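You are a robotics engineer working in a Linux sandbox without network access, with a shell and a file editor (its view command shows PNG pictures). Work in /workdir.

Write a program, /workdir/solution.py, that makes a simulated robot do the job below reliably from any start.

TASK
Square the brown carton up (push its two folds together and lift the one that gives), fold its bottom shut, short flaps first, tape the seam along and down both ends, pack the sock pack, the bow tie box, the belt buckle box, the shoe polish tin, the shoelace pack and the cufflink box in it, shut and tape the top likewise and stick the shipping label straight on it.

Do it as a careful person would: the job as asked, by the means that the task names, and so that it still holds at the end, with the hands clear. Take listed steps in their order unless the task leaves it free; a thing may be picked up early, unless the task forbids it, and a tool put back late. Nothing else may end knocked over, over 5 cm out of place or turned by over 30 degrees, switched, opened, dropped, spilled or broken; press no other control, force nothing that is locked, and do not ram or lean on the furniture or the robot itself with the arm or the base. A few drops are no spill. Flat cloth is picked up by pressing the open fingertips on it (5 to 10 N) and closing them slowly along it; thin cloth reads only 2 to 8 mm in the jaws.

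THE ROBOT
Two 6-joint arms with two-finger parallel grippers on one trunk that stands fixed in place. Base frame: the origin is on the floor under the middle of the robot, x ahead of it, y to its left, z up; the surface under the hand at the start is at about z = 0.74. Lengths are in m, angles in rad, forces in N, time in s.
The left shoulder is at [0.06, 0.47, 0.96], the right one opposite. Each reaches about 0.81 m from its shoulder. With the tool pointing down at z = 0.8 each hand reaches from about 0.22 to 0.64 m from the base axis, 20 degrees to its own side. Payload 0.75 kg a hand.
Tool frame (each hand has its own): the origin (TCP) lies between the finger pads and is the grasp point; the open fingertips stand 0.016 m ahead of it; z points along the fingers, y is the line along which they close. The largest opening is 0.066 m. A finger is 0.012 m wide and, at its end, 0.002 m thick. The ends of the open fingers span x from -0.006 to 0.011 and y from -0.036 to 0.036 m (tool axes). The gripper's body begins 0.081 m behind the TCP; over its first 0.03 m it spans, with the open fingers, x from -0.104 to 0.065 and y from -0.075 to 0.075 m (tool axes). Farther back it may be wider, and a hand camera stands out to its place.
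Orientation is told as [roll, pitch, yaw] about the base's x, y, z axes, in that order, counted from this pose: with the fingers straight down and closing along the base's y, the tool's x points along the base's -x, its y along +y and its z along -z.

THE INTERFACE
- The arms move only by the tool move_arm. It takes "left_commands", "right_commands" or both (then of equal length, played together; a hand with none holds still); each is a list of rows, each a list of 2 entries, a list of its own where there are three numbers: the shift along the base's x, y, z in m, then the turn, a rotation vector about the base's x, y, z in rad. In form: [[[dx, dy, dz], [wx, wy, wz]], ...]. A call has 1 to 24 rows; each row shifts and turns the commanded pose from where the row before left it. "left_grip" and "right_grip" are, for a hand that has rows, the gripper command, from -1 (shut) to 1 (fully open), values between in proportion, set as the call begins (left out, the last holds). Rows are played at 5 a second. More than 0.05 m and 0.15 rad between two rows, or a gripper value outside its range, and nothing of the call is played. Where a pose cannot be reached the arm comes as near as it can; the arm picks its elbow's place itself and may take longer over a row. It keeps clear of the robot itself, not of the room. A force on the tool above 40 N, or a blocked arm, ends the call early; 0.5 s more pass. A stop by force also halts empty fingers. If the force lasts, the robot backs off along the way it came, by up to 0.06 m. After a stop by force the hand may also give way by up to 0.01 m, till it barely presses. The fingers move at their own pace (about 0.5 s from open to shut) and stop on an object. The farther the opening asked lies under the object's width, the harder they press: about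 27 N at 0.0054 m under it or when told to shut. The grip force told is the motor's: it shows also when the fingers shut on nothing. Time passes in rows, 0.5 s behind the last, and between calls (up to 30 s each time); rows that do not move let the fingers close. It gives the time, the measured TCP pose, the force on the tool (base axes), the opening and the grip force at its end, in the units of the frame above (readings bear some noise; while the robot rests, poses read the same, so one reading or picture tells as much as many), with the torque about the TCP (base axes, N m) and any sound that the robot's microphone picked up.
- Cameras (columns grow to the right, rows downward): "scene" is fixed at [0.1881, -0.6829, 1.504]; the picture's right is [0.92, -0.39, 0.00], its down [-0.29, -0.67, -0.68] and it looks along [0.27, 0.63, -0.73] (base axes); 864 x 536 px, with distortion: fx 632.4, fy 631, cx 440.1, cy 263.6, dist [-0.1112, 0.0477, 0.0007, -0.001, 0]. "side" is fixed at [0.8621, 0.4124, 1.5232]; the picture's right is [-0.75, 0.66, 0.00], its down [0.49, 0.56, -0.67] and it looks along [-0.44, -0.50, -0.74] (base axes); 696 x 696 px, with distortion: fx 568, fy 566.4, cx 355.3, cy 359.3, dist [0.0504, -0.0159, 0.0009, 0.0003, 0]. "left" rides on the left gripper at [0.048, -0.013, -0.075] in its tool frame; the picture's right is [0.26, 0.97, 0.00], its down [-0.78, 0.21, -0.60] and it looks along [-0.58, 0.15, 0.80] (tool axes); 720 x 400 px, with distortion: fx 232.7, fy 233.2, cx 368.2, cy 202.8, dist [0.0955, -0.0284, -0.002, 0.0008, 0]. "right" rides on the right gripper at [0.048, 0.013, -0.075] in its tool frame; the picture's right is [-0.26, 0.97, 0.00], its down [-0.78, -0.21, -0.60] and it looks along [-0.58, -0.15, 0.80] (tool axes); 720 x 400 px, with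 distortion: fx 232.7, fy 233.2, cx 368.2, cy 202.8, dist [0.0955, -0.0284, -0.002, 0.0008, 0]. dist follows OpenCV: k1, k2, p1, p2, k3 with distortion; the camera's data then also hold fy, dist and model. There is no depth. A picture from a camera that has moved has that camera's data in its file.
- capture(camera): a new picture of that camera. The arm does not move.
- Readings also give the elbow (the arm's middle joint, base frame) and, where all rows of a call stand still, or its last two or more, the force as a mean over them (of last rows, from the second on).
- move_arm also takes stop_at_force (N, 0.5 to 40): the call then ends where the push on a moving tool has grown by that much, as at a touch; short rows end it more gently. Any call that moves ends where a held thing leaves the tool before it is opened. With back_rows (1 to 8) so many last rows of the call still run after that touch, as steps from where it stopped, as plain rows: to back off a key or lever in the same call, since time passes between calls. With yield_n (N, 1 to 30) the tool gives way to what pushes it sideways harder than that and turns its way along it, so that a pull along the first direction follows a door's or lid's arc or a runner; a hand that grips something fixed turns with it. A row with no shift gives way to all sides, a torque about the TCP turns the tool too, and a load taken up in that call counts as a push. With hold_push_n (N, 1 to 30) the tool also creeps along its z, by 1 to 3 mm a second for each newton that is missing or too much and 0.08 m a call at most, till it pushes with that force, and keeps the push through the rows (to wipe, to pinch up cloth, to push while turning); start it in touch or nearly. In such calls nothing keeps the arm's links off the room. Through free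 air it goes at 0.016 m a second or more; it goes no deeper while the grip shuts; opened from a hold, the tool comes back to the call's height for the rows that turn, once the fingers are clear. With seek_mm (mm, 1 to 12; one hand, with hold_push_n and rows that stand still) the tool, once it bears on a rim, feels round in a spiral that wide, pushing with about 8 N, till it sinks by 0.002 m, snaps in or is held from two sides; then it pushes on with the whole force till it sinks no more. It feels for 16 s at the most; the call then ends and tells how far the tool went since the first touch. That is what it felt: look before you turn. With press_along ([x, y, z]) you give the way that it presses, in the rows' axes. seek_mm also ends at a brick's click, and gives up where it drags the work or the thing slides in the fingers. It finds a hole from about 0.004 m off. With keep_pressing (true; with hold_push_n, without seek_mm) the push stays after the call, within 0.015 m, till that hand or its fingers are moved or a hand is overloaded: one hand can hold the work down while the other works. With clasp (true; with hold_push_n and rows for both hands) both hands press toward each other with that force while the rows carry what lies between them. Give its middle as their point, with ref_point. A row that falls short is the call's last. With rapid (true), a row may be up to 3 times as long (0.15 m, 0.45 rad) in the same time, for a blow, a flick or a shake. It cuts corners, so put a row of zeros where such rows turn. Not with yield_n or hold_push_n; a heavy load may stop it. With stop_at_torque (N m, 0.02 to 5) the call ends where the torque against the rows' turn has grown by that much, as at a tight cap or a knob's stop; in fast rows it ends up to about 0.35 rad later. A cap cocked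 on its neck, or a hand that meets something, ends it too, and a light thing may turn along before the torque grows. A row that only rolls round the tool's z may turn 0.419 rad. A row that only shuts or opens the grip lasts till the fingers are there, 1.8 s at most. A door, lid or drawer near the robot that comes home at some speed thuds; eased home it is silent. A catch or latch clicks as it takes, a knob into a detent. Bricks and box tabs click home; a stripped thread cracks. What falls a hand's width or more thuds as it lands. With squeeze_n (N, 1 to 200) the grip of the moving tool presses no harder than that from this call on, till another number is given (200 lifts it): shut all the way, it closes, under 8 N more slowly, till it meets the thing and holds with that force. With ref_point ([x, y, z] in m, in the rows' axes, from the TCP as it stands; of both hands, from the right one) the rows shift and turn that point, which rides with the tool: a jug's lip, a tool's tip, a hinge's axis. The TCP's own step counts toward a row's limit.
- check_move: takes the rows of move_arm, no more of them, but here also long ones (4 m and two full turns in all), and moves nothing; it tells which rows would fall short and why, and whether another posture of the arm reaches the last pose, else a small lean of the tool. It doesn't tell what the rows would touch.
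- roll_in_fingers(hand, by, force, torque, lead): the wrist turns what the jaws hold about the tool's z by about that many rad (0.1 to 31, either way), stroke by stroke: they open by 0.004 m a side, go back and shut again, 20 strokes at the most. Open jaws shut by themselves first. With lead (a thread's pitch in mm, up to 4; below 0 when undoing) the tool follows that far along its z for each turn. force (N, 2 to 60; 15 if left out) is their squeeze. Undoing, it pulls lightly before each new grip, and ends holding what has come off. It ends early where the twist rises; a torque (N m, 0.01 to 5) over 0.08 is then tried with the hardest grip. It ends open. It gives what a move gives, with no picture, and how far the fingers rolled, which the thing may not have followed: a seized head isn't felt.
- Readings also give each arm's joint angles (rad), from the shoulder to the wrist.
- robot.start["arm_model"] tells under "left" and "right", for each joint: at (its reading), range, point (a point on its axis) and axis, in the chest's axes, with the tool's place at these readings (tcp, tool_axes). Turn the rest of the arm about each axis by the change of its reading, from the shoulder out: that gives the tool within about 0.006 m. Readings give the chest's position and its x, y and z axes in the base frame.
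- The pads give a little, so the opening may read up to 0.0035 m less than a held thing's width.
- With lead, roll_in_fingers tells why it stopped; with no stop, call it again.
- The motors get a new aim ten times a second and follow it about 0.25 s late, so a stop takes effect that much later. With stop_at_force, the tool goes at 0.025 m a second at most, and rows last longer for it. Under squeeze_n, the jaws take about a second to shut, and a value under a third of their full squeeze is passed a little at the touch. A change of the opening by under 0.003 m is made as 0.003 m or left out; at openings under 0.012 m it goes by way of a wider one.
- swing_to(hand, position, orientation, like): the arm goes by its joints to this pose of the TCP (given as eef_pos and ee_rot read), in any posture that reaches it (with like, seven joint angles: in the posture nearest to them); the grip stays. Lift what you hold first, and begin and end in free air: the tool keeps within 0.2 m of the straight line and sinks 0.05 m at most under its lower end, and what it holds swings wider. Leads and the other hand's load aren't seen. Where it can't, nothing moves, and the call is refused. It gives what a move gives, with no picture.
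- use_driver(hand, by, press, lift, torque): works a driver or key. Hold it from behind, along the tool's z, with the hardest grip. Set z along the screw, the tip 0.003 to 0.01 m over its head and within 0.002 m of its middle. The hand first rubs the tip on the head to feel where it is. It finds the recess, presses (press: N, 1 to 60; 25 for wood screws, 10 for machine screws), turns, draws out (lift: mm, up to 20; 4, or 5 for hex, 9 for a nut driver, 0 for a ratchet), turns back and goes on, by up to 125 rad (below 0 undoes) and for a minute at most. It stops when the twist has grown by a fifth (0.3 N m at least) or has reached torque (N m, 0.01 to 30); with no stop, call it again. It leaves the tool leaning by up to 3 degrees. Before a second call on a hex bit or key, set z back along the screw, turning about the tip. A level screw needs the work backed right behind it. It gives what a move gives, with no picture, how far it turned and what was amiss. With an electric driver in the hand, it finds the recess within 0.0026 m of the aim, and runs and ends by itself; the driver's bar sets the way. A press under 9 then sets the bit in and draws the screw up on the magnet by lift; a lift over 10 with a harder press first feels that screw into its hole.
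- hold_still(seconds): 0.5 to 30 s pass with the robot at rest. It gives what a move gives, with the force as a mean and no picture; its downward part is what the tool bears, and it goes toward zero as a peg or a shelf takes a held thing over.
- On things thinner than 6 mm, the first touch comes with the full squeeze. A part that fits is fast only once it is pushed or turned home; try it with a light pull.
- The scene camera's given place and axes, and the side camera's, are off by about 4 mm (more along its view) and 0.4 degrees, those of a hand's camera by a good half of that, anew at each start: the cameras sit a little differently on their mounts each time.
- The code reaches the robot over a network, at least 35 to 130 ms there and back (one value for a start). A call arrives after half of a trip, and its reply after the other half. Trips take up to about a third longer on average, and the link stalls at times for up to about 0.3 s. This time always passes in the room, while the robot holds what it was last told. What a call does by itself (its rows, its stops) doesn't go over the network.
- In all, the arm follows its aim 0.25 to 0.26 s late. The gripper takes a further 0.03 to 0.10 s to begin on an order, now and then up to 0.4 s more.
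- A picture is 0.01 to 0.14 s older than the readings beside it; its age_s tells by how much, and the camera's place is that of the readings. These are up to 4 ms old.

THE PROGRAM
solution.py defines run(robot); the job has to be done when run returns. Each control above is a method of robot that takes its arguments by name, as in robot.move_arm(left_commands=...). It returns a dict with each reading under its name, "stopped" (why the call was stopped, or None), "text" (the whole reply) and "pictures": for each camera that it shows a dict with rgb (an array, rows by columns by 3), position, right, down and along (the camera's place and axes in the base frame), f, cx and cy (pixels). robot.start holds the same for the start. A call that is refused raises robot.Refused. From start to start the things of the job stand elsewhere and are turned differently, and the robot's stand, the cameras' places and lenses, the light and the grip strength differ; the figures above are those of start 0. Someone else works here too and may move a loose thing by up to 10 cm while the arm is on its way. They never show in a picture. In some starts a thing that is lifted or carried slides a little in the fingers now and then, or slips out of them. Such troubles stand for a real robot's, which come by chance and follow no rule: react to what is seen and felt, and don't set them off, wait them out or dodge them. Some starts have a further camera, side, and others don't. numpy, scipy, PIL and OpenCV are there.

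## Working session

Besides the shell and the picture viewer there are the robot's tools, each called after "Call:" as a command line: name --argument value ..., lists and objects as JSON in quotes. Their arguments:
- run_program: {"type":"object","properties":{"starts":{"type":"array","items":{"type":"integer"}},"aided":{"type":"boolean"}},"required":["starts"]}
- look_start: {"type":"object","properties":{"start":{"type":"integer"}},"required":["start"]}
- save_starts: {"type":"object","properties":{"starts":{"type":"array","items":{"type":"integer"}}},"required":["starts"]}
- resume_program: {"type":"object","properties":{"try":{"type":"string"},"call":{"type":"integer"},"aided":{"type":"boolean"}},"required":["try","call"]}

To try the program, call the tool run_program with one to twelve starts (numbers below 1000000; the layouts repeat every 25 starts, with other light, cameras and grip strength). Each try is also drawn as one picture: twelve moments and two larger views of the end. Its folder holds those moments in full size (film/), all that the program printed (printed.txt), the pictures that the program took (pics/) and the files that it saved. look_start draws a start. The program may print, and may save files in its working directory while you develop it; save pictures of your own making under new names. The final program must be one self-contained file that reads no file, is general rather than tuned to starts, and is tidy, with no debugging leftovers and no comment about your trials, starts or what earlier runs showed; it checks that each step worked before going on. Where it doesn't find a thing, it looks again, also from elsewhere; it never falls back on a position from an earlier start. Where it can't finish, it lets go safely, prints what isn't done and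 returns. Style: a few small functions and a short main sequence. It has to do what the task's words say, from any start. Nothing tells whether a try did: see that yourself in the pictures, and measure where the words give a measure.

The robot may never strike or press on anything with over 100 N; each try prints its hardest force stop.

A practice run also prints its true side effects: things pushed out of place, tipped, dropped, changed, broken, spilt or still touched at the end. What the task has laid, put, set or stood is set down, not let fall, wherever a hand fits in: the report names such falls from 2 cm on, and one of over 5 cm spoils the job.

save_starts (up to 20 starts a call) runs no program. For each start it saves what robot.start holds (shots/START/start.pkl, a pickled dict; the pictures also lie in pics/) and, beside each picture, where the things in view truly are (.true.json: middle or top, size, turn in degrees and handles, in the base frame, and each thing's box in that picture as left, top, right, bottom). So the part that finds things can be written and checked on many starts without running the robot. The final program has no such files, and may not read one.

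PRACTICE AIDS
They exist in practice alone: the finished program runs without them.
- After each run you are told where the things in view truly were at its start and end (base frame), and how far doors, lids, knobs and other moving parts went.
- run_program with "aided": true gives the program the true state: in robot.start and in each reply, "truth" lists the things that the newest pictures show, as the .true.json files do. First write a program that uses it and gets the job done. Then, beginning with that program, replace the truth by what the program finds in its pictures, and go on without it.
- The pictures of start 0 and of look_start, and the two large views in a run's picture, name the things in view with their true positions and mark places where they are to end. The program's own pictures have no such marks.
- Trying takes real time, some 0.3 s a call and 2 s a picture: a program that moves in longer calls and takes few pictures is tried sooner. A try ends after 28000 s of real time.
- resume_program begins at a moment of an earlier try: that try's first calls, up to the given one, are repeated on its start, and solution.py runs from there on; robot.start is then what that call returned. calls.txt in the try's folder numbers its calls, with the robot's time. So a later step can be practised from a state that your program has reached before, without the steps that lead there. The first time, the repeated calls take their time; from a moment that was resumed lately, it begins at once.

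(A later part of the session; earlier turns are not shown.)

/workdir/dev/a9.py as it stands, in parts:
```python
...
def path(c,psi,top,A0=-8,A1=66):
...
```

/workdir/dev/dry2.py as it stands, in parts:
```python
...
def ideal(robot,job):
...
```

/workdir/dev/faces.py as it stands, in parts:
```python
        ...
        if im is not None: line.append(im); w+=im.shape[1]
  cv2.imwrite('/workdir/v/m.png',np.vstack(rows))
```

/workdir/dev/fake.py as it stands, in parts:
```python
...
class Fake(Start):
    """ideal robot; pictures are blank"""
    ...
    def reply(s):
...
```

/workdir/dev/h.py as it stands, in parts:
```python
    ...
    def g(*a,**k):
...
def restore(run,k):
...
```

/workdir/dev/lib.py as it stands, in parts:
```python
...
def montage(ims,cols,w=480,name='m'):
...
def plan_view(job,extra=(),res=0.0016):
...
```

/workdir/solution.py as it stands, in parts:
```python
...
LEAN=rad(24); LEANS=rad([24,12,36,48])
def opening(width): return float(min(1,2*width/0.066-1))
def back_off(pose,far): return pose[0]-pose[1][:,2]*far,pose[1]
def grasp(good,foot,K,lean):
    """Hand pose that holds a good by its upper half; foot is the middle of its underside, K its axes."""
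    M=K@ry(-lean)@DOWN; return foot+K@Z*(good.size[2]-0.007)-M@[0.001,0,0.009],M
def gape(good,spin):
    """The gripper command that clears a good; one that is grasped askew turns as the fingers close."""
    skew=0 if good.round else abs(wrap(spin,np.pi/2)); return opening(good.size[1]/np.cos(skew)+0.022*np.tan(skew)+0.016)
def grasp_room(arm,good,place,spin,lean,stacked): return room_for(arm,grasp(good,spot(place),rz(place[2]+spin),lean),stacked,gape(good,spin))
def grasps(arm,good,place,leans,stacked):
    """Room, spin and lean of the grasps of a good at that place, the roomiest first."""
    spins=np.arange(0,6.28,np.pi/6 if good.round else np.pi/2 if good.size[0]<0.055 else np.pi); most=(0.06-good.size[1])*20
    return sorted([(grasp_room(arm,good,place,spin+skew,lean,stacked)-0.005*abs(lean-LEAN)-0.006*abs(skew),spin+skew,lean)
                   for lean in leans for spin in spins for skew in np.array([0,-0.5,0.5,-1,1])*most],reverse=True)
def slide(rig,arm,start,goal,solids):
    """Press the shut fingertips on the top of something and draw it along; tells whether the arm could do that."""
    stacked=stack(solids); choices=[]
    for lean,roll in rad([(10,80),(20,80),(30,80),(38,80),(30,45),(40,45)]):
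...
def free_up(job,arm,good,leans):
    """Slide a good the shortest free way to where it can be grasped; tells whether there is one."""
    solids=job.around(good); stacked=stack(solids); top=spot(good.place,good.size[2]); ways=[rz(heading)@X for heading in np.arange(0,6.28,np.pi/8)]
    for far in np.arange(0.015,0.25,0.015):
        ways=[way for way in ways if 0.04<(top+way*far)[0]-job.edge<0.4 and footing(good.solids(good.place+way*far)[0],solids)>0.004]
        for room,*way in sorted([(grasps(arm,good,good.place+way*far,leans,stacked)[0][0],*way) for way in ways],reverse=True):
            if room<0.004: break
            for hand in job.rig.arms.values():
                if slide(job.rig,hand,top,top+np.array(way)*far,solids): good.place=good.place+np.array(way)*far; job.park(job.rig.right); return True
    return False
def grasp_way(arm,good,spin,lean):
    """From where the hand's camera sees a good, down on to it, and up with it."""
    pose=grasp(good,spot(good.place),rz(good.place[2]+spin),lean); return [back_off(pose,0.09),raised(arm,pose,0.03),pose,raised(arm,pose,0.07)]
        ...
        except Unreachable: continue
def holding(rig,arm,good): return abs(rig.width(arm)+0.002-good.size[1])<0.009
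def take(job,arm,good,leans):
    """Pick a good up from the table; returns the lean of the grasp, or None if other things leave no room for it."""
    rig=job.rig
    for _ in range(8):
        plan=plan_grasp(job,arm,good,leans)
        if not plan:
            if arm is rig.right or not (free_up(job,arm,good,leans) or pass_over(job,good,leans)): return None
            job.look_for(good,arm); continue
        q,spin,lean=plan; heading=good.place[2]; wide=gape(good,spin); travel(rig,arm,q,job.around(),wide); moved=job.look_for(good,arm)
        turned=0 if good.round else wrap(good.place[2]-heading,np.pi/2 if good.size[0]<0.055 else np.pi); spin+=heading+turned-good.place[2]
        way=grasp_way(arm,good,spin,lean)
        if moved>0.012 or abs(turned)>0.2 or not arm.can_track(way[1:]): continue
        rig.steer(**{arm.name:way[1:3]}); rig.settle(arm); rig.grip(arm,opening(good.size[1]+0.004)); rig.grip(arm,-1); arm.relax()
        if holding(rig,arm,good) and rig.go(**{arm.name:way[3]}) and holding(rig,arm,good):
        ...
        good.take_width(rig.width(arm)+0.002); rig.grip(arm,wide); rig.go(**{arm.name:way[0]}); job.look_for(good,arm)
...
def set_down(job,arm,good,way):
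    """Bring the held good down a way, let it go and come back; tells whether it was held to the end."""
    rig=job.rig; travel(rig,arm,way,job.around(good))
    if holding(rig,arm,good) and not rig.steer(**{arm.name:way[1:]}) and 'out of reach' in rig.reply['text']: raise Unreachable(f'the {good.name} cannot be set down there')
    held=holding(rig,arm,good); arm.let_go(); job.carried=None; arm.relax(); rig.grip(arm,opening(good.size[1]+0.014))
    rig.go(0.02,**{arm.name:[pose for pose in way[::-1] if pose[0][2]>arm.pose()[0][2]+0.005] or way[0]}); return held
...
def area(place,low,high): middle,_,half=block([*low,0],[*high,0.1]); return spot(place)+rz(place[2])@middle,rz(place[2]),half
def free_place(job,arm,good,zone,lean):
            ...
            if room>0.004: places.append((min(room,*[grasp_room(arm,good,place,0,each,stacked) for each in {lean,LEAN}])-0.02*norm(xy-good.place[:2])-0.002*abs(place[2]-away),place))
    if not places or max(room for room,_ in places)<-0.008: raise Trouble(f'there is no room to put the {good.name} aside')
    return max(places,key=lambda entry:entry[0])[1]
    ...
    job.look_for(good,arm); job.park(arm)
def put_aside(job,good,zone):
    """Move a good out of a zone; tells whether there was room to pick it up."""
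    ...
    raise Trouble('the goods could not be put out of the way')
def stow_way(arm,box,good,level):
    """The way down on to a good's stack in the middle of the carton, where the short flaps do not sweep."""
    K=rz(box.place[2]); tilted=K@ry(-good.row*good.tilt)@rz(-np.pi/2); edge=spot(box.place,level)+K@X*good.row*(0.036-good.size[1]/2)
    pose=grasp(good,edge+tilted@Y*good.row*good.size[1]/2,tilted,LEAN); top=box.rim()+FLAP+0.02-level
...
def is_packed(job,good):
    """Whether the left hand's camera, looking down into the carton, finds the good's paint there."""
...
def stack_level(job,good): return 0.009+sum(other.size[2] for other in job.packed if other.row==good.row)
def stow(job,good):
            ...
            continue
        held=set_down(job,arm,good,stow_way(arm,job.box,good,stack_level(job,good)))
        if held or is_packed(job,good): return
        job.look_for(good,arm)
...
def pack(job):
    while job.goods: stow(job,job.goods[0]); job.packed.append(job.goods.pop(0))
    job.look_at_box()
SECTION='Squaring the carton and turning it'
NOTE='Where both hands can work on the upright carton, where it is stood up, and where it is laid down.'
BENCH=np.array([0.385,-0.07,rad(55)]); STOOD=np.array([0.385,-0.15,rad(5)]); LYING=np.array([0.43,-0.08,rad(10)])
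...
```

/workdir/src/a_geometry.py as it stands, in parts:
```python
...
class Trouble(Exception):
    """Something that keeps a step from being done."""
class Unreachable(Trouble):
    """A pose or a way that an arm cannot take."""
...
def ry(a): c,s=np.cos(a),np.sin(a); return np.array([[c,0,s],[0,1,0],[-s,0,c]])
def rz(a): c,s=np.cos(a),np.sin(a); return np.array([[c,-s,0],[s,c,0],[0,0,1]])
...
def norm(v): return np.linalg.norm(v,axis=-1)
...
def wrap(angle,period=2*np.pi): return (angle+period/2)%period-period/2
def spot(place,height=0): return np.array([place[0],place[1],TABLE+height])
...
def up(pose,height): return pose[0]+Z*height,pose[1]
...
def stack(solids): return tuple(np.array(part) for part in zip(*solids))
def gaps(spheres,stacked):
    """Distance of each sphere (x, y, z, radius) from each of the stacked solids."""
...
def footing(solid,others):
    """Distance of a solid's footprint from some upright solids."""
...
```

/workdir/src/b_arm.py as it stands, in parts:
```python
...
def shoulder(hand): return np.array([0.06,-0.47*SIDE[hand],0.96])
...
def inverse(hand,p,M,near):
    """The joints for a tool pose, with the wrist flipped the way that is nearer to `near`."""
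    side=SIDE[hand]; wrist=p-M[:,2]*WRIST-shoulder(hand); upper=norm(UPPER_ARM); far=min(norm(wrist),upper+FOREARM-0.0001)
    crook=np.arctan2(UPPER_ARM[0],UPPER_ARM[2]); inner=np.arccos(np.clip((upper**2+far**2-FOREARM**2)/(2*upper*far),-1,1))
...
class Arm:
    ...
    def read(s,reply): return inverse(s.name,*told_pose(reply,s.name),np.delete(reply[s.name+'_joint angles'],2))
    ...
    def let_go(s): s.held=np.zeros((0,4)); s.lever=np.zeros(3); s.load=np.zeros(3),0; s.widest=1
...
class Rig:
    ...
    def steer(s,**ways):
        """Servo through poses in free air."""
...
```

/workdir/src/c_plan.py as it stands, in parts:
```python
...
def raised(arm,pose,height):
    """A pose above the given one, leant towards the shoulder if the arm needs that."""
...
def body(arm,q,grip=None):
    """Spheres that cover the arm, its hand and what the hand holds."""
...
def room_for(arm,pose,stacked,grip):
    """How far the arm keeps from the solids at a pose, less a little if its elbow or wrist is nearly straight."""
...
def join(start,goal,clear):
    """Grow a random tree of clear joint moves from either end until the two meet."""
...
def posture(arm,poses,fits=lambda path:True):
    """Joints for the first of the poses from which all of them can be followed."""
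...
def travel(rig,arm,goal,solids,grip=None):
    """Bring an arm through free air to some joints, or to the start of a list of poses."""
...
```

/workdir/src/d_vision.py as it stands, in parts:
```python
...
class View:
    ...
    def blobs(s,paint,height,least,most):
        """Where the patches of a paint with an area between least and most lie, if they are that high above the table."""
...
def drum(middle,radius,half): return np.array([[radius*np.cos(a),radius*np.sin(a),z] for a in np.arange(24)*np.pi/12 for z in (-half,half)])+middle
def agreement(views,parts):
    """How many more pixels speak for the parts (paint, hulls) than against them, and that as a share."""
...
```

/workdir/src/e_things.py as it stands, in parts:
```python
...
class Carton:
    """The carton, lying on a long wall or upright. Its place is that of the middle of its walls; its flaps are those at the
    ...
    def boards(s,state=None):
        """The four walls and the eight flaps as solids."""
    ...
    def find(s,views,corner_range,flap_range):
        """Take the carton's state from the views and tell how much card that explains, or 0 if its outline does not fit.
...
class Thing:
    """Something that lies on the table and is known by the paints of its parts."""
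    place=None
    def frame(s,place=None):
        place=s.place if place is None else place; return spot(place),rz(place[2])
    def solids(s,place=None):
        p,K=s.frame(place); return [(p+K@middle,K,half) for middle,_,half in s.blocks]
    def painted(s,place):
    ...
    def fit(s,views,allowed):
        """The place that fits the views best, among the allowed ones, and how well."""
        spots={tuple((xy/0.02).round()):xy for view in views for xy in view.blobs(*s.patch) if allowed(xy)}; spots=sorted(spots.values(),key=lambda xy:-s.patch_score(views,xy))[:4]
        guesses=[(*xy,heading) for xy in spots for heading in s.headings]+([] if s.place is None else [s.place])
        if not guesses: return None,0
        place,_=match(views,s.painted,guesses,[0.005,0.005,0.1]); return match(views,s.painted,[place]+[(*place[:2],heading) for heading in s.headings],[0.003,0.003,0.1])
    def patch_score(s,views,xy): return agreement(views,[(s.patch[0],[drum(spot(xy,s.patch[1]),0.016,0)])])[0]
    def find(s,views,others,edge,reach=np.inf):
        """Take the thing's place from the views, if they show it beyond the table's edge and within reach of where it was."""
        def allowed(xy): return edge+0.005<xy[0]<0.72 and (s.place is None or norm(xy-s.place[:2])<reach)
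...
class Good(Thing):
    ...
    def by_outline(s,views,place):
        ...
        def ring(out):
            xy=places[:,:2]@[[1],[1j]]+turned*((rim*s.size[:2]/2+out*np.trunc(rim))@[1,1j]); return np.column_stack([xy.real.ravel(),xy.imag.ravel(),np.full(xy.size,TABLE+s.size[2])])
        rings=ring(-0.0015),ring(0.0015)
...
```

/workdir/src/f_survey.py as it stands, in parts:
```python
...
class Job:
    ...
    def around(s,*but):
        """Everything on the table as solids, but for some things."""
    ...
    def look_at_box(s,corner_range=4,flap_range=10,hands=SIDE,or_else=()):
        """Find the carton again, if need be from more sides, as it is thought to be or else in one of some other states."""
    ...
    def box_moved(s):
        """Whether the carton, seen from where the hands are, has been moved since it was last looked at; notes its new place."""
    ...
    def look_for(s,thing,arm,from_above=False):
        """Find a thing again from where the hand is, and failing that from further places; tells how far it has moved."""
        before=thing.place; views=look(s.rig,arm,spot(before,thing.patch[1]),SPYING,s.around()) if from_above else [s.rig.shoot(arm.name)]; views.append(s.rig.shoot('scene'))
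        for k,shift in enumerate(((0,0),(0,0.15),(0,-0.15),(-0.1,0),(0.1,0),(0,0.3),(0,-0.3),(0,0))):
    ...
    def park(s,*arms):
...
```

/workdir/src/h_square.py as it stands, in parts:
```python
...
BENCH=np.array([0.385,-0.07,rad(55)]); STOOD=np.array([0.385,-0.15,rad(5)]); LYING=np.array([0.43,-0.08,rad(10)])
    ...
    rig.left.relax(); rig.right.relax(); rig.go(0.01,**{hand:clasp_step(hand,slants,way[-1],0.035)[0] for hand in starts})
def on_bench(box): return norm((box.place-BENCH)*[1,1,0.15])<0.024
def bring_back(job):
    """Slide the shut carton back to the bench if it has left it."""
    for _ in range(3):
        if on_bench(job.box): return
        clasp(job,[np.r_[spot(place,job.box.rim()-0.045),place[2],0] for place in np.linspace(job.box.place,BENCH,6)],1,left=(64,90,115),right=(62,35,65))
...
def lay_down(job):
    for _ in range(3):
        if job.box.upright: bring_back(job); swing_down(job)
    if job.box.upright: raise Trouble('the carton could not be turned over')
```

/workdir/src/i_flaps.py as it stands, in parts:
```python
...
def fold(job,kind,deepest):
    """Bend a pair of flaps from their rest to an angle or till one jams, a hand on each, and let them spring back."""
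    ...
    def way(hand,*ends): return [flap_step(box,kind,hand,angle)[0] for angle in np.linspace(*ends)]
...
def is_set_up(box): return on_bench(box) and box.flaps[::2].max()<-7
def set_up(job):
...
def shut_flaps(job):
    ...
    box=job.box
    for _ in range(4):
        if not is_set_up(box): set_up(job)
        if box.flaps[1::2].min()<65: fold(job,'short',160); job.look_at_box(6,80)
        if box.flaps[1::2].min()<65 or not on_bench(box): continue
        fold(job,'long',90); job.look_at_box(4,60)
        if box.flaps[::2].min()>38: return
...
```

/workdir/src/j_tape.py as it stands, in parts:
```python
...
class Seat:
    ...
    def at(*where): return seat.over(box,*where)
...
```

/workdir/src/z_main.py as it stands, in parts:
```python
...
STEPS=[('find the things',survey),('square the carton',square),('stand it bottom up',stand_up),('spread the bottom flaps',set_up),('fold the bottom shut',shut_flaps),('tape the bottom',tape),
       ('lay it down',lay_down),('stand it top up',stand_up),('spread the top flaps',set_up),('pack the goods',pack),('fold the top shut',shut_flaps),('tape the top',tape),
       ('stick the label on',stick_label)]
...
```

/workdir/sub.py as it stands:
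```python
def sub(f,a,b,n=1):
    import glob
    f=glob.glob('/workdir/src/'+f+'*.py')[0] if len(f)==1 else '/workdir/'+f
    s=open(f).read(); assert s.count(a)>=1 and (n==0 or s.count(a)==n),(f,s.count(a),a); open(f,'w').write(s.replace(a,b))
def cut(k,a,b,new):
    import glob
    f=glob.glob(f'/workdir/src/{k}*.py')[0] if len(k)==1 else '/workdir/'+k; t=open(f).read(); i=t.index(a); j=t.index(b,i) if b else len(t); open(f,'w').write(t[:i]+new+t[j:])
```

```bash
cd /workdir; cat > /tmp/e.py <<'EOF'
exec(open('/workdir/sub.py').read())
sub('h','def on_bench(box): return norm((box.place-BENCH)*[1,1,0.15])<0.024\ndef bring_back(job):','def on_bench(box,within=0.024): return norm((box.place-BENCH)*[1,1,0.15])<within\ndef bring_back(job,within):')
sub('h','if on_bench(job.box): return','if on_bench(job.box,within): return')
sub('h','bring_back(job); swing_down','bring_back(job,0.035); swing_down')
sub('k','bring_back(job);','bring_back(job,0.035);')
sub('j','bring_back(job)','bring_back(job,0.024)')
cut('i','    for _ in range(4):\n        if not is_set_up','        fold(job,\'long\'','''    for flat in (80,70,55,55):
        if not is_set_up(box): set_up(job)
        if box.flaps[1::2].min()<80: fold(job,'short',160); job.look_at_box(6,80)
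        if box.flaps[1::2].min()<flat or not on_bench(box,0.03): continue
''')
cut('g','def grasp_way','def holding','''def way_down(arm,pose,stacked,grip):
    """From where the hand's camera sees what lies at a grasp down to it: along the fingers, or else more steeply."""
    starts=[back_off(pose,0.09),raised(arm,back_off(pose,0.045),0.045),raised(arm,pose,0.09)]
    return [max(starts,key=lambda start:min(room_for(arm,start,stacked,grip),0.006)),raised(arm,pose,0.03),pose]
def grasp_way(arm,good,spin,lean,stacked):
    """Down on to a good and up with it."""
    pose=grasp(good,spot(good.place),rz(good.place[2]+spin),lean); return way_down(arm,pose,stacked,gape(good,spin))+[raised(arm,pose,0.07)]
def roomy_posture(arm,way,stacked,grip):
    """The first joints for a way along which the arm keeps off the solids and its wrist off its stops, or None."""
    def fits(path): return np.abs(path[:,[3,5]]).max()<2.85 and min(gaps(body(arm,q,grip),stacked).min() for q in path)>-0.004
    with contextlib.suppress(Unreachable): return posture(arm,way,fits)
def plan_grasp(job,arm,good,leans):
    stacked=stack(job.around(good))
    for room,spin,lean in grasps(arm,good,good.place,leans,stacked):
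        if room<-0.003: break
        q=roomy_posture(arm,grasp_way(arm,good,spin,lean,stacked),stacked,gape(good,spin))
        if q is not None: return q,spin,lean
''')
sub('g','way=grasp_way(arm,good,spin,lean)\n','way=grasp_way(arm,good,spin,lean,stack(job.around(good)))\n')
sub('g','''    if holding(rig,arm,good) and not rig.steer(**{arm.name:way[1:]}) and 'out of reach' in rig.reply['text']: raise Unreachable(f'the {good.name} cannot be set down there')
    held=holding(rig,arm,good); arm.let_go();''','''    if holding(rig,arm,good): rig.steer(**{arm.name:way[1:]})
    held=holding(rig,arm,good)
    if held and rig.at(arm)[0][2]>way[-1][0][2]+0.02: raise Trouble(f'the {good.name} does not come down')
    arm.let_go();''')
cut('g','''    if not places or max(room''','def put_aside','''    now=stack(job.around(good))
    for room,place in sorted(places,key=lambda entry:-entry[0])[:60]:
        if room>-0.008 and roomy_posture(arm,set_down_way(arm,good,place,lean,now),now,gape(good,0)) is not None: return place
    raise Trouble(f'there is no room to put the {good.name} aside')
def set_down_way(arm,good,place,lean,stacked): return way_down(arm,grasp(good,spot(place,0.001),rz(place[2]),lean),stacked,gape(good,0))
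def move_to(job,arm,good,place,lean):
    if set_down(job,arm,good,set_down_way(arm,good,place,lean,stack(job.around(good)))): good.place=place
    job.look_for(good,arm); job.park(arm)
''')
sub('g','''        held=set_down(job,arm,good,stow_way(arm,job.box,good,stack_level(job,good)))
        if held or is_packed(job,good): return''','''        travel(job.rig,arm,stow_way(job,good),job.around(good)); job.box_moved()
        if set_down(job,arm,good,stow_way(job,good)) or is_packed(job,good): return''')
sub('g','''def stow_way(arm,box,good,level):''','''def stow_way(job,good):''')
sub('g','''    K=rz(box.place[2]); tilted''','''    arm=job.rig.left; box=job.box; level=stack_level(job,good); K=rz(box.place[2]); tilted''')
sub('g','''    while job.goods: stow(job,job.goods[0]); job.packed.append(job.goods.pop(0))
    job.look_at_box()''','''    while job.goods:
        if not is_set_up(job.box): job.look_at_box(6,40); set_up(job)
        stow(job,job.goods[0]); job.packed.append(job.goods.pop(0))
    job.look_at_box(6,60)''')
EOF
python3 /tmp/e.py; cat dev/h2.py | head -60; cat dry; cat dev/dry2.py; cat dev/aside.py
```

```text
def thing_error(s):
    t=TRUTH.get({'tape gun':'blue tape gun','label':'shipping label'}.get(s.name,s.name))
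    if not t or s.place is None: return ''
    p,K=s.frame(); yaw=t['yaw']
    if s.name=='tape gun': p=p+K@[-0.041,-0.008,0]; period=360
    elif s.name=='label': yaw+=90; period=180
    else: period=1e-3 if s.round else 90 if s.size[0]<0.06 else 180
    return f"ERR {np.round((p-t['centre'])[:2]*1000).astype(int)} {wrap(deg(s.place[2])-yaw,period):.0f}"
watch('match',lambda out,t,*a:SHARE.__setitem__(0,out[1]))
watch('find',lambda out,t,s,views,*a:log('##',COUNT[0],s.name,out,f'{SHARE[0]:.2f} {t:.1f}s',s.place,thing_error(s)),Thing)
watch('measure_seat',lambda out,t,*a:log('##',COUNT[0],'seat',out.slip,f'{SHARE[0]:.2f}'))
_withdraw=withdraw
def withdraw(job):
    if sys.exc_info()[1]: log('## TROUBLE',COUNT[0],repr(sys.exc_info()[1]),'>'.join(f.name for f in traceback.extract_tb(sys.exc_info()[2])))
    _withdraw(job)
for _n in ('tape_gaps','label_skew','is_packed','put_aside','free_up','pass_over','slide','set_down','take','roll_up','roll_down','fold','hold_down','gives','lift_fold','feel_wall'): watch(_n,lambda out,t,*a,_n=_n:log('##',COUNT[0],_n,out,*[x.name for x in a if isinstance(x,Good)],f'{t:.0f}s'))
watch('box_moved',lambda out,t,*a:log('##',COUNT[0],'moved',out),Job)
#!/bin/bash
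# dry [LAST]: all layouts
cd /workdir; export LAST=${1:-99}
python3 dev/dry2.py 0 1 2 3 4 5 6 7 8 9 10 11 12 > /tmp/d1.txt 2>&1 &  python3 dev/dry2.py 13 14 15 16 17 18 19 20 21 22 23 24 > /tmp/d2.txt 2>&1; wait; cat /tmp/d1.txt /tmp/d2.txt
"""whole job with an ideal robot and perfect sight on the layouts given"""
exec(open('/workdir/dev/fake.py').read())
import warnings
THINGS=pickle.load(open('/workdir/dev/guns.pkl','rb'))
def setup(k):
    robot=Fake(k); job=Job(robot); robot.rig=job.rig; T=truth0(k); c=T['brown carton']; h=rad(c['yaw']+90); job.box=Carton([*(np.array(c['centre'])-rz(h)@Y*0.085)[:2],h]); job.box.corner=FLAT
    job.gun,job.label,job.goods=Gun(),Label(),shopping_list(); o,yaw=THINGS[k][:2]; job.gun.place=np.r_[(np.array(o)-rz(yaw)@Gun.roller)[:2],yaw]
    t=T['shipping label']; job.label.place=np.r_[t['centre'][:2],rad(t['yaw']+90)]
    for g in job.goods: t=T[g.name]; g.place=np.r_[t['centre'][:2],rad(t['yaw'])]
    sail=min((t['centre'] for f in glob.glob(f'shots/{k}/pics/*.true.json') for t in json.load(open(f))['things'] if t['name']=='small sail'),key=lambda c:c[1],default=(0.355,max(g.place[1] for g in job.goods)+0.13)); o=np.array([sail[0]-.355,sail[1]-.381,0]); job.edge=0.235+o[0]
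    job.clutter=[block(np.array(a)+o,np.array(b)+o) for a,b in [([.32,.35,.74],[.39,.52,.81]),([.475,.34,.74],[.505,.49,.83]),([.45,.58,.74],[.58,1,.85]),([.29,.61,.74],[.39,1,.78])]]
    return robot,job
class Blank:
    def __init__(s,name): s.name=name
def ideal(robot,job):
    global measure_seat,holding,slide,tape_gaps,label_skew
    tape_gaps=lambda *a:0; label_skew=lambda job:0
    Rig.shoot=lambda s,name:Blank(name); Carton.find=lambda s,*a:1; Thing.find=lambda s,*a:True; measure_seat=lambda rig:Seat(rig.right,(float(os.environ.get('SLIP',0.26)),-0.005,0)).load(); holding=lambda *a:True
    def width(s,arm):
        f=sys._getframe(1); names=[f.f_code.co_name,f.f_back.f_code.co_name]
        if names[0]=='lay_tape': robot.pry=0
        if names[0]=='feel_wall': robot.pry+=0.00006 if robot.pry<0.00025 else 0.00017
        if names[0] in ('lay_tape','roll_up','roll_down','feel_wall'): return 0.02+robot.pry
        return 0.02 if 'take_gun' in names else 0.002
    Rig.width=width
    def slide2(rig,arm,start,goal,solids):
        ok=slide0(rig,arm,start,goal,solids); drag=sys._getframe(1).f_code.co_name=='make_room'; ok and NOTES.append('drag' if drag else 'slide'+arm.name[0])
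        if ok and drag:
            b=job.box; c=spot(b.place,0.011); e=start-c; other=c-e; u=unit(goal-other); b.place=np.r_[(goal-u*0.135)[:2]-(goal-start)[:2]/2,wrap(np.arctan2(-u[0],u[1]),np.pi)]
        return ok
    slide=slide2
slide0=slide; NOTES=[]; fp0=free_place
def free_place(*a): NOTES.append('aside'); return fp0(*a)
if __name__=='__main__':
    last=int(os.environ.get('LAST',99))
    for k in map(int,sys.argv[1:] or range(25)):
        robot,job=setup(k); ideal(robot,job); NOTES.clear(); t=time.time(); out='ok'; job.park()
        for n,(name,step) in list(enumerate(STEPS))[1:last+1]:
            try: step(job)
            except Trouble as e: out=f'{n} {name}: {e} @'+'>'.join(f.name for f in traceback.extract_tb(e.__traceback__)[1:5]); break
        if out!='ok': cv2.imwrite(f'/tmp/off/plan{k}.png',plan_view(job,[area(BENCH,[-0.11,-0.145],[0.11,0.145])]))
        print(k,out,{n:NOTES.count(n) for n in set(NOTES)},robot.n,f'{time.time()-t:.0f}s',flush=True)
"""plans after squaring, for the layouts given"""
import sys; ARGS=sys.argv[1:]; sys.argv=sys.argv[:1]; __name__='x'; exec(open('/workdir/dev/dry2.py').read())
fp1=free_place
def free_place(job,arm,good,zone,lean):
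    place=fp1(job,arm,good,zone,lean); st=stack(job.around(good,job.box)+Carton(BENCH,True,True).boards())
    INFO.append(f"{good.name[:4]}@{place[0]:.2f},{place[1]:.2f}:{1000*grasp_room(arm,good,place,0,LEAN,st):.0f}"); return place
for k in map(int,ARGS):
    robot,job=setup(k); ideal(robot,job); NOTES.clear(); INFO=[]; out='ok'; job.park(); before=[s for g in job.goods for s in g.solids()]+job.box.boards()[:3]; flat=[]
    for n,(name,step) in list(enumerate(STEPS))[1:int(os.environ.get('LAST',3))+1]:
        try:
            step(job)
            if n==1: flat=[area(opened(job.box,0).place,[-0.145,-0.205],[0.145,0.25])]
        except Trouble as e: out=f'{n} {e}'; break
    im=plan_view(job,before+flat,0.002); cv2.putText(im,str(k),(640,30),0,1,(0,0,0),2); cv2.imwrite(f'/tmp/off/plan{k}.png',im)
    print(k,out,'drag',NOTES.count('drag'),'slides',sum(n.startswith('slide') for n in NOTES),*INFO,flush=True)
```

```bash
cd /workdir; cat dev/fake.py; for k in $(seq 0 24); do echo -n "$k: "; for d in runs/0[78]*_start*; do s=${d##*start}; s=${s%%_*}; [ $((s%25)) = $k ] && [ -f $d/ck_1.pkl ] && [ -f $d/ck_0.pkl ] && echo -n "${d#runs/} "; done; echo; done
```

```text
exec(open('/workdir/dev/lib.py').read())
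class Fake(Start):
    """ideal robot; pictures are blank"""
    def __init__(s,k):
        Start.__init__(s,k); s.q={h:np.delete(s.start[h+'_joint angles'],2) for h in SIDE}; s.cmd={h:told_pose(s.start,h) for h in SIDE}; s.w={h:0.066 for h in SIDE}; s.n=0; s.thing={h:0 for h in SIDE}
    def reply(s):
        r={'stopped':None,'text':'heard: rip','clock':0,'right_grip_force':float(os.environ.get('G',20))}; s.n+=1
        for h in SIDE:
            q=s.rig.arms[h].q; p,M=chain(h,q)[:2]; r.update({h+'_eef_pos':p,h+'_ee_rot':Rotation.from_matrix(M@DOWN.T).as_euler('xyz'),h+'_joint angles':np.insert(q,2,0),h+'_width':max(s.w[h],s.thing[h]),h+'_force':[0,0,0]})
        return r
    def move_arm(s,**kw):
        for h in SIDE:
            if h+'_grip' in kw: s.w[h]=0.033*(kw[h+'_grip']+1)
        return s.reply()
    def swing_to(s,**kw): return s.reply()
    def hold_still(s,**kw): return s.reply()
    def capture(s,camera): r={}; c=dict(s.start['pictures'][camera]); c['rgb']=c['rgb'][:40,:40]; r['pictures']={camera:c}; return r
Rig.shoot=_shoot
0: 073_start0 075_start0 078_start0 
1: 078_start1 081_start26 083_start51 
2: 081_start27 083_start52 
3: 083_start53 
4: 081_start29 083_start54 
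5: 083_start55 
6: 083_start56 
7: 083_start57 
8: 
9: 083_start59 
10: 
11: 081_start36 
12: 083_start62 
13: 081_start38 083_start63 
14: 
15: 
16: 
17: 
18: 
19: 081_start44 082_start69 
20: 
21: 
22: 
23: 
24: 
```

```bash
cd /workdir; python3 - <<'EOF'
exec(open('/workdir/sub.py').read())
sub('b','far=min(norm(wrist),upper+FOREARM-0.0001)','far=np.clip(norm(wrist),0.01,upper+FOREARM-0.0001)')
import cv2,numpy as np
cv2.imwrite('/workdir/v/m.png',np.vstack([cv2.imread('/tmp/off/plan7.png'),cv2.imread('/tmp/off/plan9.png')]))
EOF
```

```text
(no output)
```

Call:
look_start --start 59

```text
clock: 0.0
left_eef_pos: [0.2865, 0.0363, 1.0714]
left_ee_rot: [0.019, 0.012, -0.005]
left_force: [0.2, -0.4, -0.3]
left_moment: [-0.02, -0.03, 0.0]
left_width: 0.0659
left_grip_force: 0.1
left_joint angles: [1.089, 0.545, 0.0, 0.738, 0.002, 1.881, 1.084]
left_elbow: [0.1561, 0.2872, 1.186]
right_eef_pos: [0.3854, -0.2867, 1.0783]
right_ee_rot: [-0.011, 0.019, 0.003]
right_force: [-0.2, -0.6, -0.3]
right_moment: [-0.02, 0.01, 0.03]
right_width: 0.0659
right_grip_force: 0.0
right_joint angles: [0.513, 0.065, 0.0, 1.431, 0.0, 1.669, 0.51]
right_elbow: [0.1291, -0.4308, 1.256]
chest position: [-0.0001, 0.0, 0.96]
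chest axes: [[1.0, 0.0, 0.0], [0.0, 1.0, 0.0], [0.0, 0.0, 1.0]]
pictures: runs/084_start59/pics/000_scene.png, runs/084_start59/pics/000_right.png, runs/084_start59/pics/000_left.png, runs/084_start59/pics/000_side.png
```

View /workdir/v/m.png

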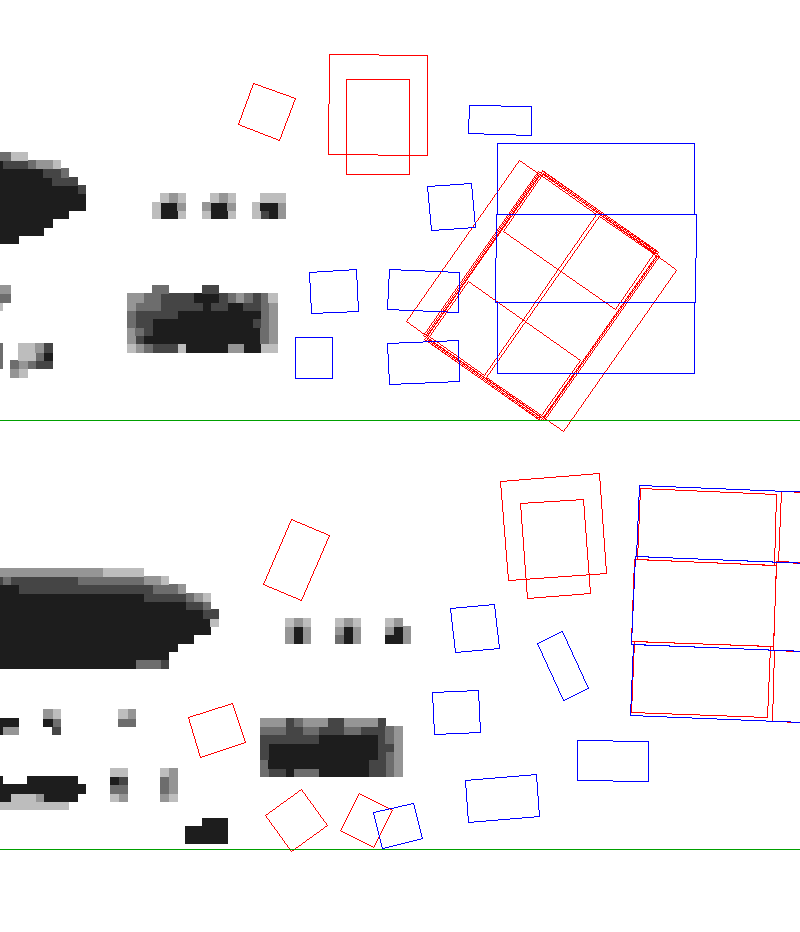

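View /workdir/runs/084_start59/pics/000_scene.png

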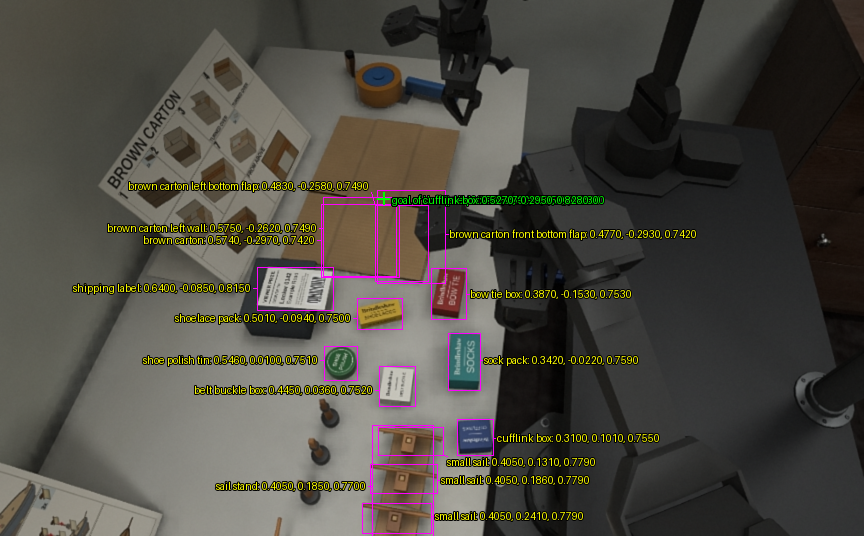

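```bash
cd /workdir; cat > /tmp/d.py <<'EOF'
exec(open('/workdir/dev/lib.py').read())
job=restore('083_start57',1); L,R=job.rig.left,job.rig.right; g=job.goods[2]; print(g.name,g.place,job.label.place,job.edge); st=stack(job.around(g))
for arm in (L,R):
    print(arm.name,[(round(r*1000),round(np.degrees(s)),round(np.degrees(l))) for r,s,l in grasps(arm,g,g.place,LEANS,st)[:6]],plan_grasp(job,arm,g,LEANS))
plan=plan_grasp(job,R,g,LEANS)
job.goods=[g]; solids=job.around(g); st=stack(solids)
for lean in rad([36,48]):
  for x in np.arange(0.53,0.27,-0.02):
    print(f'{x:.2f}','  '.join(''.join('#' if footing(g.solids(p)[0],solids)<0.008 else '.lr+'[2*(grasp_room(R,g,p,0,lean,st)>0.003)+(grasps(L,g,p,LEANS,st)[0][0]>0.003)] for p in [np.array([x,y,h]) for y in np.arange(0.2,-0.05,-0.02)]) for h in (0.4,0.8,1.2,1.6)))
EOF
python3 /tmp/d.py
```

```text
shoelace pack [ 0.595 -0.02   1.55 ] [ 0.588  0.126 -0.003] 0.23500000000000001
left [(-1000, 180, 24), (-1000, 0, 24), (-1001, 180, 36), (-1001, 180, 12), (-1001, 0, 36), (-1001, 0, 12)] None
right [(-6, -30, 48), (-1000, 180, 24), (-1000, 0, 24), (-1001, 180, 36), (-1001, 180, 12), (-1001, 0, 36)] None
0.53 #############  .############  .############  #############
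0.51 l#######+####  ll######r####  #...ll.rr####  #........####
0.49 lllllll++####  #lllll+++####  #llllllrr####  #ll.....l####
0.47 #llllll++####  #llll++++####  #lllll+++####  #llllll++####
0.45 #lllll+++####  lllll++++####  lllll++++####  llllll+++####
0.43 lllll++++####  llll+++++####  llll+++++####  llllll+++####
0.41 lllll++++####  llll+++++####  llll+++++####  lllll++++####
0.39 lllll++++####  lll++++++####  #ll++++++####  llll+++++####
0.37 llll+++++####  lll++++++####  #l+++++++####  lll++++++####
0.35 llll+++++####  ll+++++++####  #l+++++++####  lll++++++####
0.33 llll+++++####  ll+++++++####  #++++++++####  ll+++++++####
0.31 lll++++++.###  ll+++++++####  l++++++++####  ll+++++++####
0.29 lll++++++.###  l++++++++l###  l+++++++l####  l++++++++####
0.53 #############  .############  .############  #############
0.51 l#######+####  ll######.####  #...ll...####  #........####
0.49 llllll+++####  #llll++ll####  #llll+l..####  #ll.....l####
0.47 #lllll+++####  #lll+++ll####  #lll++lll####  #llllllll####
0.45 #llll++++####  llll+++ll####  llll++lll####  llllll+ll####
0.43 lllll++++####  lll++++ll####  lll+++lll####  lllll++ll####
0.41 llll+++++####  lll++++ll####  ll++++lll####  llll+++ll####
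0.39 llll+++++####  ll+++++ll####  #l++++lll####  lll++++ll####
0.37 llll+++++####  ll+++++ll####  #+++++lll####  ll+++++ll####
0.35 lll++++++####  l++++++ll####  #+++lllll####  ll+++++ll####
0.33 lll++++++####  l++++++++####  #++llllll####  l++++++ll####
0.31 lll++++++.###  l++++++++####  ++llllll+####  l+++++lll####
0.29 lllllllll.###  +++++++++l###  ++lllll++####  ++++++lll####
```

```bash
cd /workdir; cat > /tmp/d.py <<'EOF'
import sys; sys.argv=sys.argv[:1]; __name__='x'; exec(open('/workdir/dev/dry2.py').read())
job=restore('083_start57',1); robot=Fake(7); job.rig.robot=robot; robot.rig=job.rig; ideal(robot,job); n=[0]
def free_up(job,arm,good,leans):
    solids=job.around(good); stacked=stack(solids); top=spot(good.place,good.size[2]); ways=[rz(heading)@X for heading in np.arange(0,6.28,np.pi/8)]; print('free_up',good.name,job.box.place,job.box.upright)
    cv2.imwrite(f'/tmp/off/f{n[0]}.png',plan_view(job,[],0.0016)[:,200:700]); n[0]+=1
    for far in np.arange(0.015,0.25,0.015):
        ways=[way for way in ways if 0.04<(top+way*far)[0]-job.edge<0.4 and footing(good.solids(good.place+way*far)[0],solids)>0.004]
        if ways: print(f' {far:.3f}',[(round(np.degrees(np.arctan2(w[1],w[0]))),round(1000*grasps(arm,good,good.place+w*far,leans,stacked)[0][0])) for w in ways if w[0]<0])
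    return False
for name,step in STEPS[1:4]: step(job)
montage([cv2.imread(f'/tmp/off/f{k}.png') for k in range(n[0])],2)
EOF
python3 /tmp/d.py
```

```text
free_up shoelace pack [ 0.43  -0.22  -0.002] False
 0.015 [(-113, -1000), (-90, -1000)]
 0.030 [(-90, -1000)]
 0.045 [(-90, -1000)]
 0.060 [(-90, -1000)]
 0.075 [(-90, -1000)]
 0.090 [(-90, -1000)]
 0.105 [(-90, -1000)]
 0.120 [(-90, -1000)]
 0.135 [(-90, -1000)]
 0.150 [(-90, -1000)]
 0.165 [(-90, -1000)]
 0.180 [(-90, -1000)]
 0.195 [(-90, -1000)]
 0.210 [(-90, -1000)]
 0.225 [(-90, -1000)]
 0.240 [(-90, -1000)]
free_up shoelace pack [ 0.385 -0.15   0.087] True
 0.015 [(112, -1000), (135, -30), (158, -30), (180, -1000), (-158, -1000), (-135, -1000), (-113, -1000), (-90, -1000)]
 0.030 [(112, -30), (135, -28), (158, -29), (180, -25), (-158, -16), (-135, -1000), (-113, -1000), (-90, -1000)]
 0.045 [(112, -31), (135, -23), (158, -15), (180, -11), (-158, -14), (-135, -1000), (-113, -1000), (-90, -1000)]
 0.060 [(135, -25), (158, -13), (180, -14), (-158, -27), (-135, -1000), (-113, -1000), (-90, -1000)]
 0.075 [(158, -8), (180, -2), (-158, -10), (-135, -1000), (-113, -1000), (-90, -1000)]
 0.090 [(158, -1), (180, -5), (-158, -18), (-135, -1000), (-113, -1000), (-90, -1000)]
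 0.105 [(158, 1), (180, -5), (-158, -26), (-135, -1000), (-113, -1000), (-90, -1000)]
 0.120 [(158, 1), (-135, -1000), (-113, -1000), (-90, -1000)]
 0.135 [(158, 4), (-135, -1000), (-113, -1000), (-90, -1000)]
 0.150 [(158, 6), (-113, -1000), (-90, -1000)]
 0.165 [(158, 9), (-113, -1000), (-90, -1000)]
 0.180 [(158, 10), (-113, -1000), (-90, -1000)]
 0.195 [(158, 11), (-113, -1000), (-90, -1000)]
 0.210 [(158, 11), (-113, -1000), (-90, -1000)]
 0.225 [(158, 12), (-113, -1000), (-90, -1000)]
 0.240 [(158, 12), (-90, -1000)]
```

```bash
cd /workdir; cat > /tmp/e.py <<'EOF'
exec(open('/workdir/sub.py').read())
sub('e','''    place=None
    def frame(s,place=None):
        place=s.place if place is None else place; return spot(place),rz(place[2])
    def solids(s,place=None):
        p,K=s.frame(place); return''','''    place=None; level=0
    def frame(s,place=None):
        place=s.place if place is None else place; return spot(place,s.level),rz(place[2])
    def at(s,place,level=0):
        """The thing as it would be at another place, on the table or on something that high."""
        other=copy.copy(s); other.place=place; other.level=level; return other
    def top(s): return spot(s.place,s.level+s.patch[1])
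    def solids(s):
        p,K=s.frame(); return''')
sub('e','''        spots={tuple((xy/0.02).round()):xy for view in views for xy in view.blobs(*s.patch) if allowed(xy)}; spots=sorted(spots.values(),key=lambda xy:-s.patch_score(views,xy))[:4]
''','''        paint,height,least,most=s.patch; height+=s.level; spots={tuple((xy/0.02).round()):xy for view in views for xy in view.blobs(paint,height,least,most) if allowed(xy)}
        spots=sorted(spots.values(),key=lambda xy:-agreement(views,[(paint,[drum(spot(xy,height),0.016,0)])])[0])[:4]
''')
cut('e','    def patch_score','    def find(s,views,others','')
sub('e','np.full(xy.size,TABLE+s.size[2])','np.full(xy.size,TABLE+s.level+s.size[2])')
sub('f','spot(before,thing.patch[1])','thing.top()')
cut('g','def grasp(good','def slide','''def grasp(good,foot,K,lean):
    """Hand pose that holds a good by its upper half; foot is the middle of its underside, K its axes."""
    M=K@ry(-lean)@DOWN; return foot+K@Z*(good.size[2]-0.007)-M@[0.001,0,0.009],M
def grasp_pose(good,spin,lean): foot,K=good.frame(); return grasp(good,foot,K@rz(spin),lean)
def gape(good,spin):
    """The gripper command that clears a good; one that is grasped askew turns as the fingers close."""
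    skew=0 if good.round else abs(wrap(spin,np.pi/2)); return opening(good.size[1]/np.cos(skew)+0.022*np.tan(skew)+0.016)
def grasp_room(arm,good,spin,lean,stacked): return room_for(arm,grasp_pose(good,spin,lean),stacked,gape(good,spin))
def grasps(arm,good,leans,stacked):
    """Room, spin and lean of the grasps of a good, the roomiest first."""
    spins=np.arange(0,6.28,np.pi/6 if good.round else np.pi/2 if good.size[0]<0.055 else np.pi); most=(0.06-good.size[1])*20
    return sorted([(grasp_room(arm,good,spin+skew,lean,stacked)-0.005*abs(lean-LEAN)-0.006*abs(skew),spin+skew,lean)
                   for lean in leans for spin in spins for skew in np.array([0,-0.5,0.5,-1,1])*most],reverse=True)
def best_room(arm,good,leans,stacked): return grasps(arm,good,leans,stacked)[0][0]
''')
sub('g','top=spot(good.place,good.size[2]);','top=good.top();')
sub('g','footing(good.solids(good.place+way*far)[0],solids)','footing(good.at(good.place+way*far).solids()[0],solids)')
sub('g','grasps(arm,good,good.place+way*far,leans,stacked)[0][0]','best_room(arm,good.at(good.place+way*far),leans,stacked)')
sub('g','pose=grasp(good,spot(good.place),rz(good.place[2]+spin),lean); return way_down','pose=grasp_pose(good,spin,lean); return way_down')
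sub('g','grasps(arm,good,good.place,leans,stacked):','grasps(arm,good,leans,stacked):')
cut('g','def free_place','def stow_way','''def free_places(job,good,zone):
    """The good as it would lie at the places outside a zone where it has room and leaves room for the fingers at the others,
    with that room; the tops of goods that are packed later count as the least roomy."""
    fingers=[area(other.place,[-0.015,-other.size[1]/2-0.012],[0.015,other.size[1]/2+0.012]) for other in job.goods if other is not good and not other.round]
    solids=job.around(good,job.box)+zone+fingers; base=shoulder('left')[:2]
    def turned(xy,level): return [good.at(np.r_[xy,np.arctan2(*(xy-base)[::-1])+turn],level) for turn in rad([0,-25,25,-50,50,-80,80])]
    grid=np.mgrid[job.edge+0.035:job.edge+0.4:0.012,-0.1:0.5:0.012].reshape(2,-1).T; grid=grid[norm(grid-base)>0.27]
    for xy in grid[gaps(np.array([[*spot(xy,0.003),good.size[1]/2+0.006] for xy in grid]),stack(solids)).min(1)>0]:
        for there in turned(xy,0):
            room=footing(there.solids()[0],solids)
            if room>0.004: yield there,room
    for other in job.goods[job.goods.index(good)+1:]:
        for there in turned(other.place[:2],other.size[2]):
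            if footing(there.solids()[0],job.around(good,other,job.box)+zone)>0.004: yield there,-0.002
def free_place(job,arm,good,zone,lean):
    """The good at the best of those places, near by and easily grasped again."""
    now=stack(job.around(good)); later=stack(job.around(good,job.box)+Carton(BENCH,True,True).boards())
    places=[(min(room,*[grasp_room(arm,there,0,each,later) for each in {lean,LEAN}])-0.02*norm(there.place[:2]-good.place[:2]),there) for there,room in free_places(job,good,zone)]
    for room,there in sorted(places,key=lambda entry:-entry[0])[:80]:
        if room>-0.014 and roomy_posture(arm,grasp_way(arm,there,0,lean,now),now,gape(good,0)) is not None: return there
    raise Trouble(f'there is no room to put the {good.name} aside')
def move_to(job,arm,good,there,lean):
    way=grasp_way(arm,there.at(there.place,there.level+0.001),0,lean,stack(job.around(good)))
    if set_down(job,arm,good,way[:3]): good.place,good.level=there.place,there.level
    job.look_for(good,arm); job.park(arm)
def put_aside(job,good,zone):
    """Move a good out of a zone; tells whether there was room to pick it up."""
    arm=job.rig.left; lean=take(job,arm,good,LEANS)
    if lean is not None: move_to(job,arm,good,free_place(job,arm,good,zone,lean),lean)
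    return lean is not None
def pass_over(job,good,leans):
    """Have the right hand bring a far good to where the left one can grasp it; tells whether it could."""
    left,right=job.rig.left,job.rig.right; solids=job.around(good); stacked=stack(solids); places=np.mgrid[job.edge+0.045:0.55:0.02,-0.15:0.2:0.02,0.4:1.3:0.4].reshape(3,-1).T
    if norm(good.top()-shoulder('left'))<0.66: return False
    if not plan_grasp(job,right,good,LEANS) and free_up(job,right,good,LEANS): job.look_for(good,right)
    plan=plan_grasp(job,right,good,LEANS)
    for there in map(good.at,places[np.argsort(-places[:,1])] if plan else ()):
        if footing(there.solids()[0],solids)>0.008 and grasp_room(right,there,0,plan[2],stacked)>0.003 and best_room(left,there,leans,stacked)>0.003:
            job.park(left); lean=take(job,right,good,[plan[2]])
            if lean is not None: move_to(job,right,good,there,lean)
            return lean is not None
    return False
def make_way(job,good,zone):
    """Put a neighbour of a hemmed-in good further off."""
    away=np.arctan2(*(good.place[:2]-shoulder('left')[:2])[::-1]); zone=zone+[area([*good.place[:2],away],[-0.16,-0.08],[0.07,0.08])]
    near=sorted([other for other in job.goods if other is not good and footing(other.solids()[0],zone[-1:])<0],key=lambda other:norm(other.place[:2]-good.place[:2]))
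    if not any(put_aside(job,other,zone) for other in near): raise Trouble(f'there is no room to grasp the {good.name}')
def clear(job,zone):
    """Put aside the goods that lie in a zone or where the carton is worked on, and if possible those that it would hide."""
    left=job.rig.left; zone=zone+[area(BENCH,[-0.11,-0.145],[0.11,0.145]),area(LYING,[-0.155,-0.14],[0.075,0.14])]
    later=stack(job.around(job.box,*job.goods)+Carton(BENCH,True,True).boards())
    for _ in range(16):
        inside=[good for good in job.goods if footing(good.solids()[0],zone)<0]
        inside.sort(key=lambda good:-min(best_room(left,good,[LEAN],stack(job.around(good))),0.003)-0.001*good.size[0])
        if not inside: break
        if not any(put_aside(job,good,zone) for good in inside): make_way(job,inside[0],zone)
    else: raise Trouble('the goods could not be put out of the way')
    for good in job.goods:
        if good.place[1]<0.12 and best_room(left,good,[LEAN],later)<-0.002: put_aside(job,good,zone)
''')
sub('dev/dry3.py','''place=fp1(job,arm,good,zone,lean); INFO.append(f"{good.name[:5]}@{place[0]:.2f},{place[1]:.2f}"); return place''','''t=fp1(job,arm,good,zone,lean); INFO.append(f"{good.name[:5]}@{t.place[0]:.2f},{t.place[1]:.2f}{'^'*(t.level>0)}:{1000*grasp_room(arm,t,0,LEAN,stack(job.around(good))):.0f}"); return t''')
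EOF
python3 /tmp/e.py; grep -n "solids([a-z]" src/*.py | cut -c1-120; (python3 dev/dry3.py 078_start0 083_start51 083_start52 083_start53 083_start54 083_start55 081_start27 081_start38 > /tmp/d1.txt 2>&1 & python3 dev/dry3.py 083_start56 083_start57 083_start59 081_start36 083_start62 083_start63 082_start69 > /tmp/d2.txt 2>&1; wait); cat /tmp/d1.txt /tmp/d2.txt
```

```text
src/e_things.py:47:    def solids(s):
0 078_start0 ok drag 0 slides 2 bow t@0.32,0.25:12 sock @0.32,0.15:12 shoel@0.52,0.15:12 cuffl@0.66,0.34:12 44s
1 083_start51 ok drag 0 slides 1 sock @0.33,0.14:12 20s
2 083_start52 ok drag 2 slides 1 bow t@0.61,0.16:12 sock @0.58,0.27:12 shoel@0.62,0.37:12 shoe @0.28,0.20:10 cuffl@0.27,0.10:12 belt @0.39,0.38:10 85s
3 083_start53 ok drag 0 slides 0 bow t@0.59,0.21:12 sock @0.59,0.32:12 shoel@0.52,0.07:12 31s
4 083_start54 ok drag 1 slides 2 bow t@0.59,0.25:12 sock @0.42,0.12:8 shoel@0.54,0.07:12 pass:False sock @0.43,0.10:-11 43s
5 083_start55 ok drag 0 slides 1 bow t@0.42,0.13:12 sock @0.27,0.10:12 shoel@0.58,0.26:12 belt @0.62,0.33:12 36s
2 081_start27 1 there is no room to square the carton @square>make_room>squaring_place drag 0 slides 0 141s
13 081_start38 ok drag 2 slides 0 bow t@0.59,0.31:12 sock @0.43,0.48:12 shoel@0.56,0.06:11 38s
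6 083_start56 ok drag 1 slides 0 bow t@0.45,0.14:12 sock @0.32,0.14:12 46s
7 083_start57 ok drag 0 slides 1 bow t@0.47,0.13:12 sock @0.27,0.12:12 shoe @0.58,0.25:12 pass:True shoel@0.61,0.33:12 37s
9 083_start59 1 there is no room to put the shoelace pack aside @square>make_room>clear><genexpr>>g drag 0 slides 1 sock @0.64,0.20:12 belt @0.42,0.32:12 shoe @0.32,0.22:12 cuffl@0.32,0.14:7 bow t@0.68,0.30:6 36s
11 081_start36 ok drag 0 slides 1 sock @0.33,0.14:12 bow t@0.65,0.36:12 28s
12 083_start62 ok drag 2 slides 1 bow t@0.49,0.12:12 sock @0.58,0.25:12 shoe @0.59,0.33:12 119s
13 083_start63 ok drag 2 slides 0 bow t@0.59,0.30:12 sock @0.27,0.10:12 shoel@0.55,0.06:12 37s
19 082_start69 ok drag 2 slides 0 bow t@0.65,0.20:12 sock @0.33,0.40:12 shoel@0.65,0.28:12 35s
```

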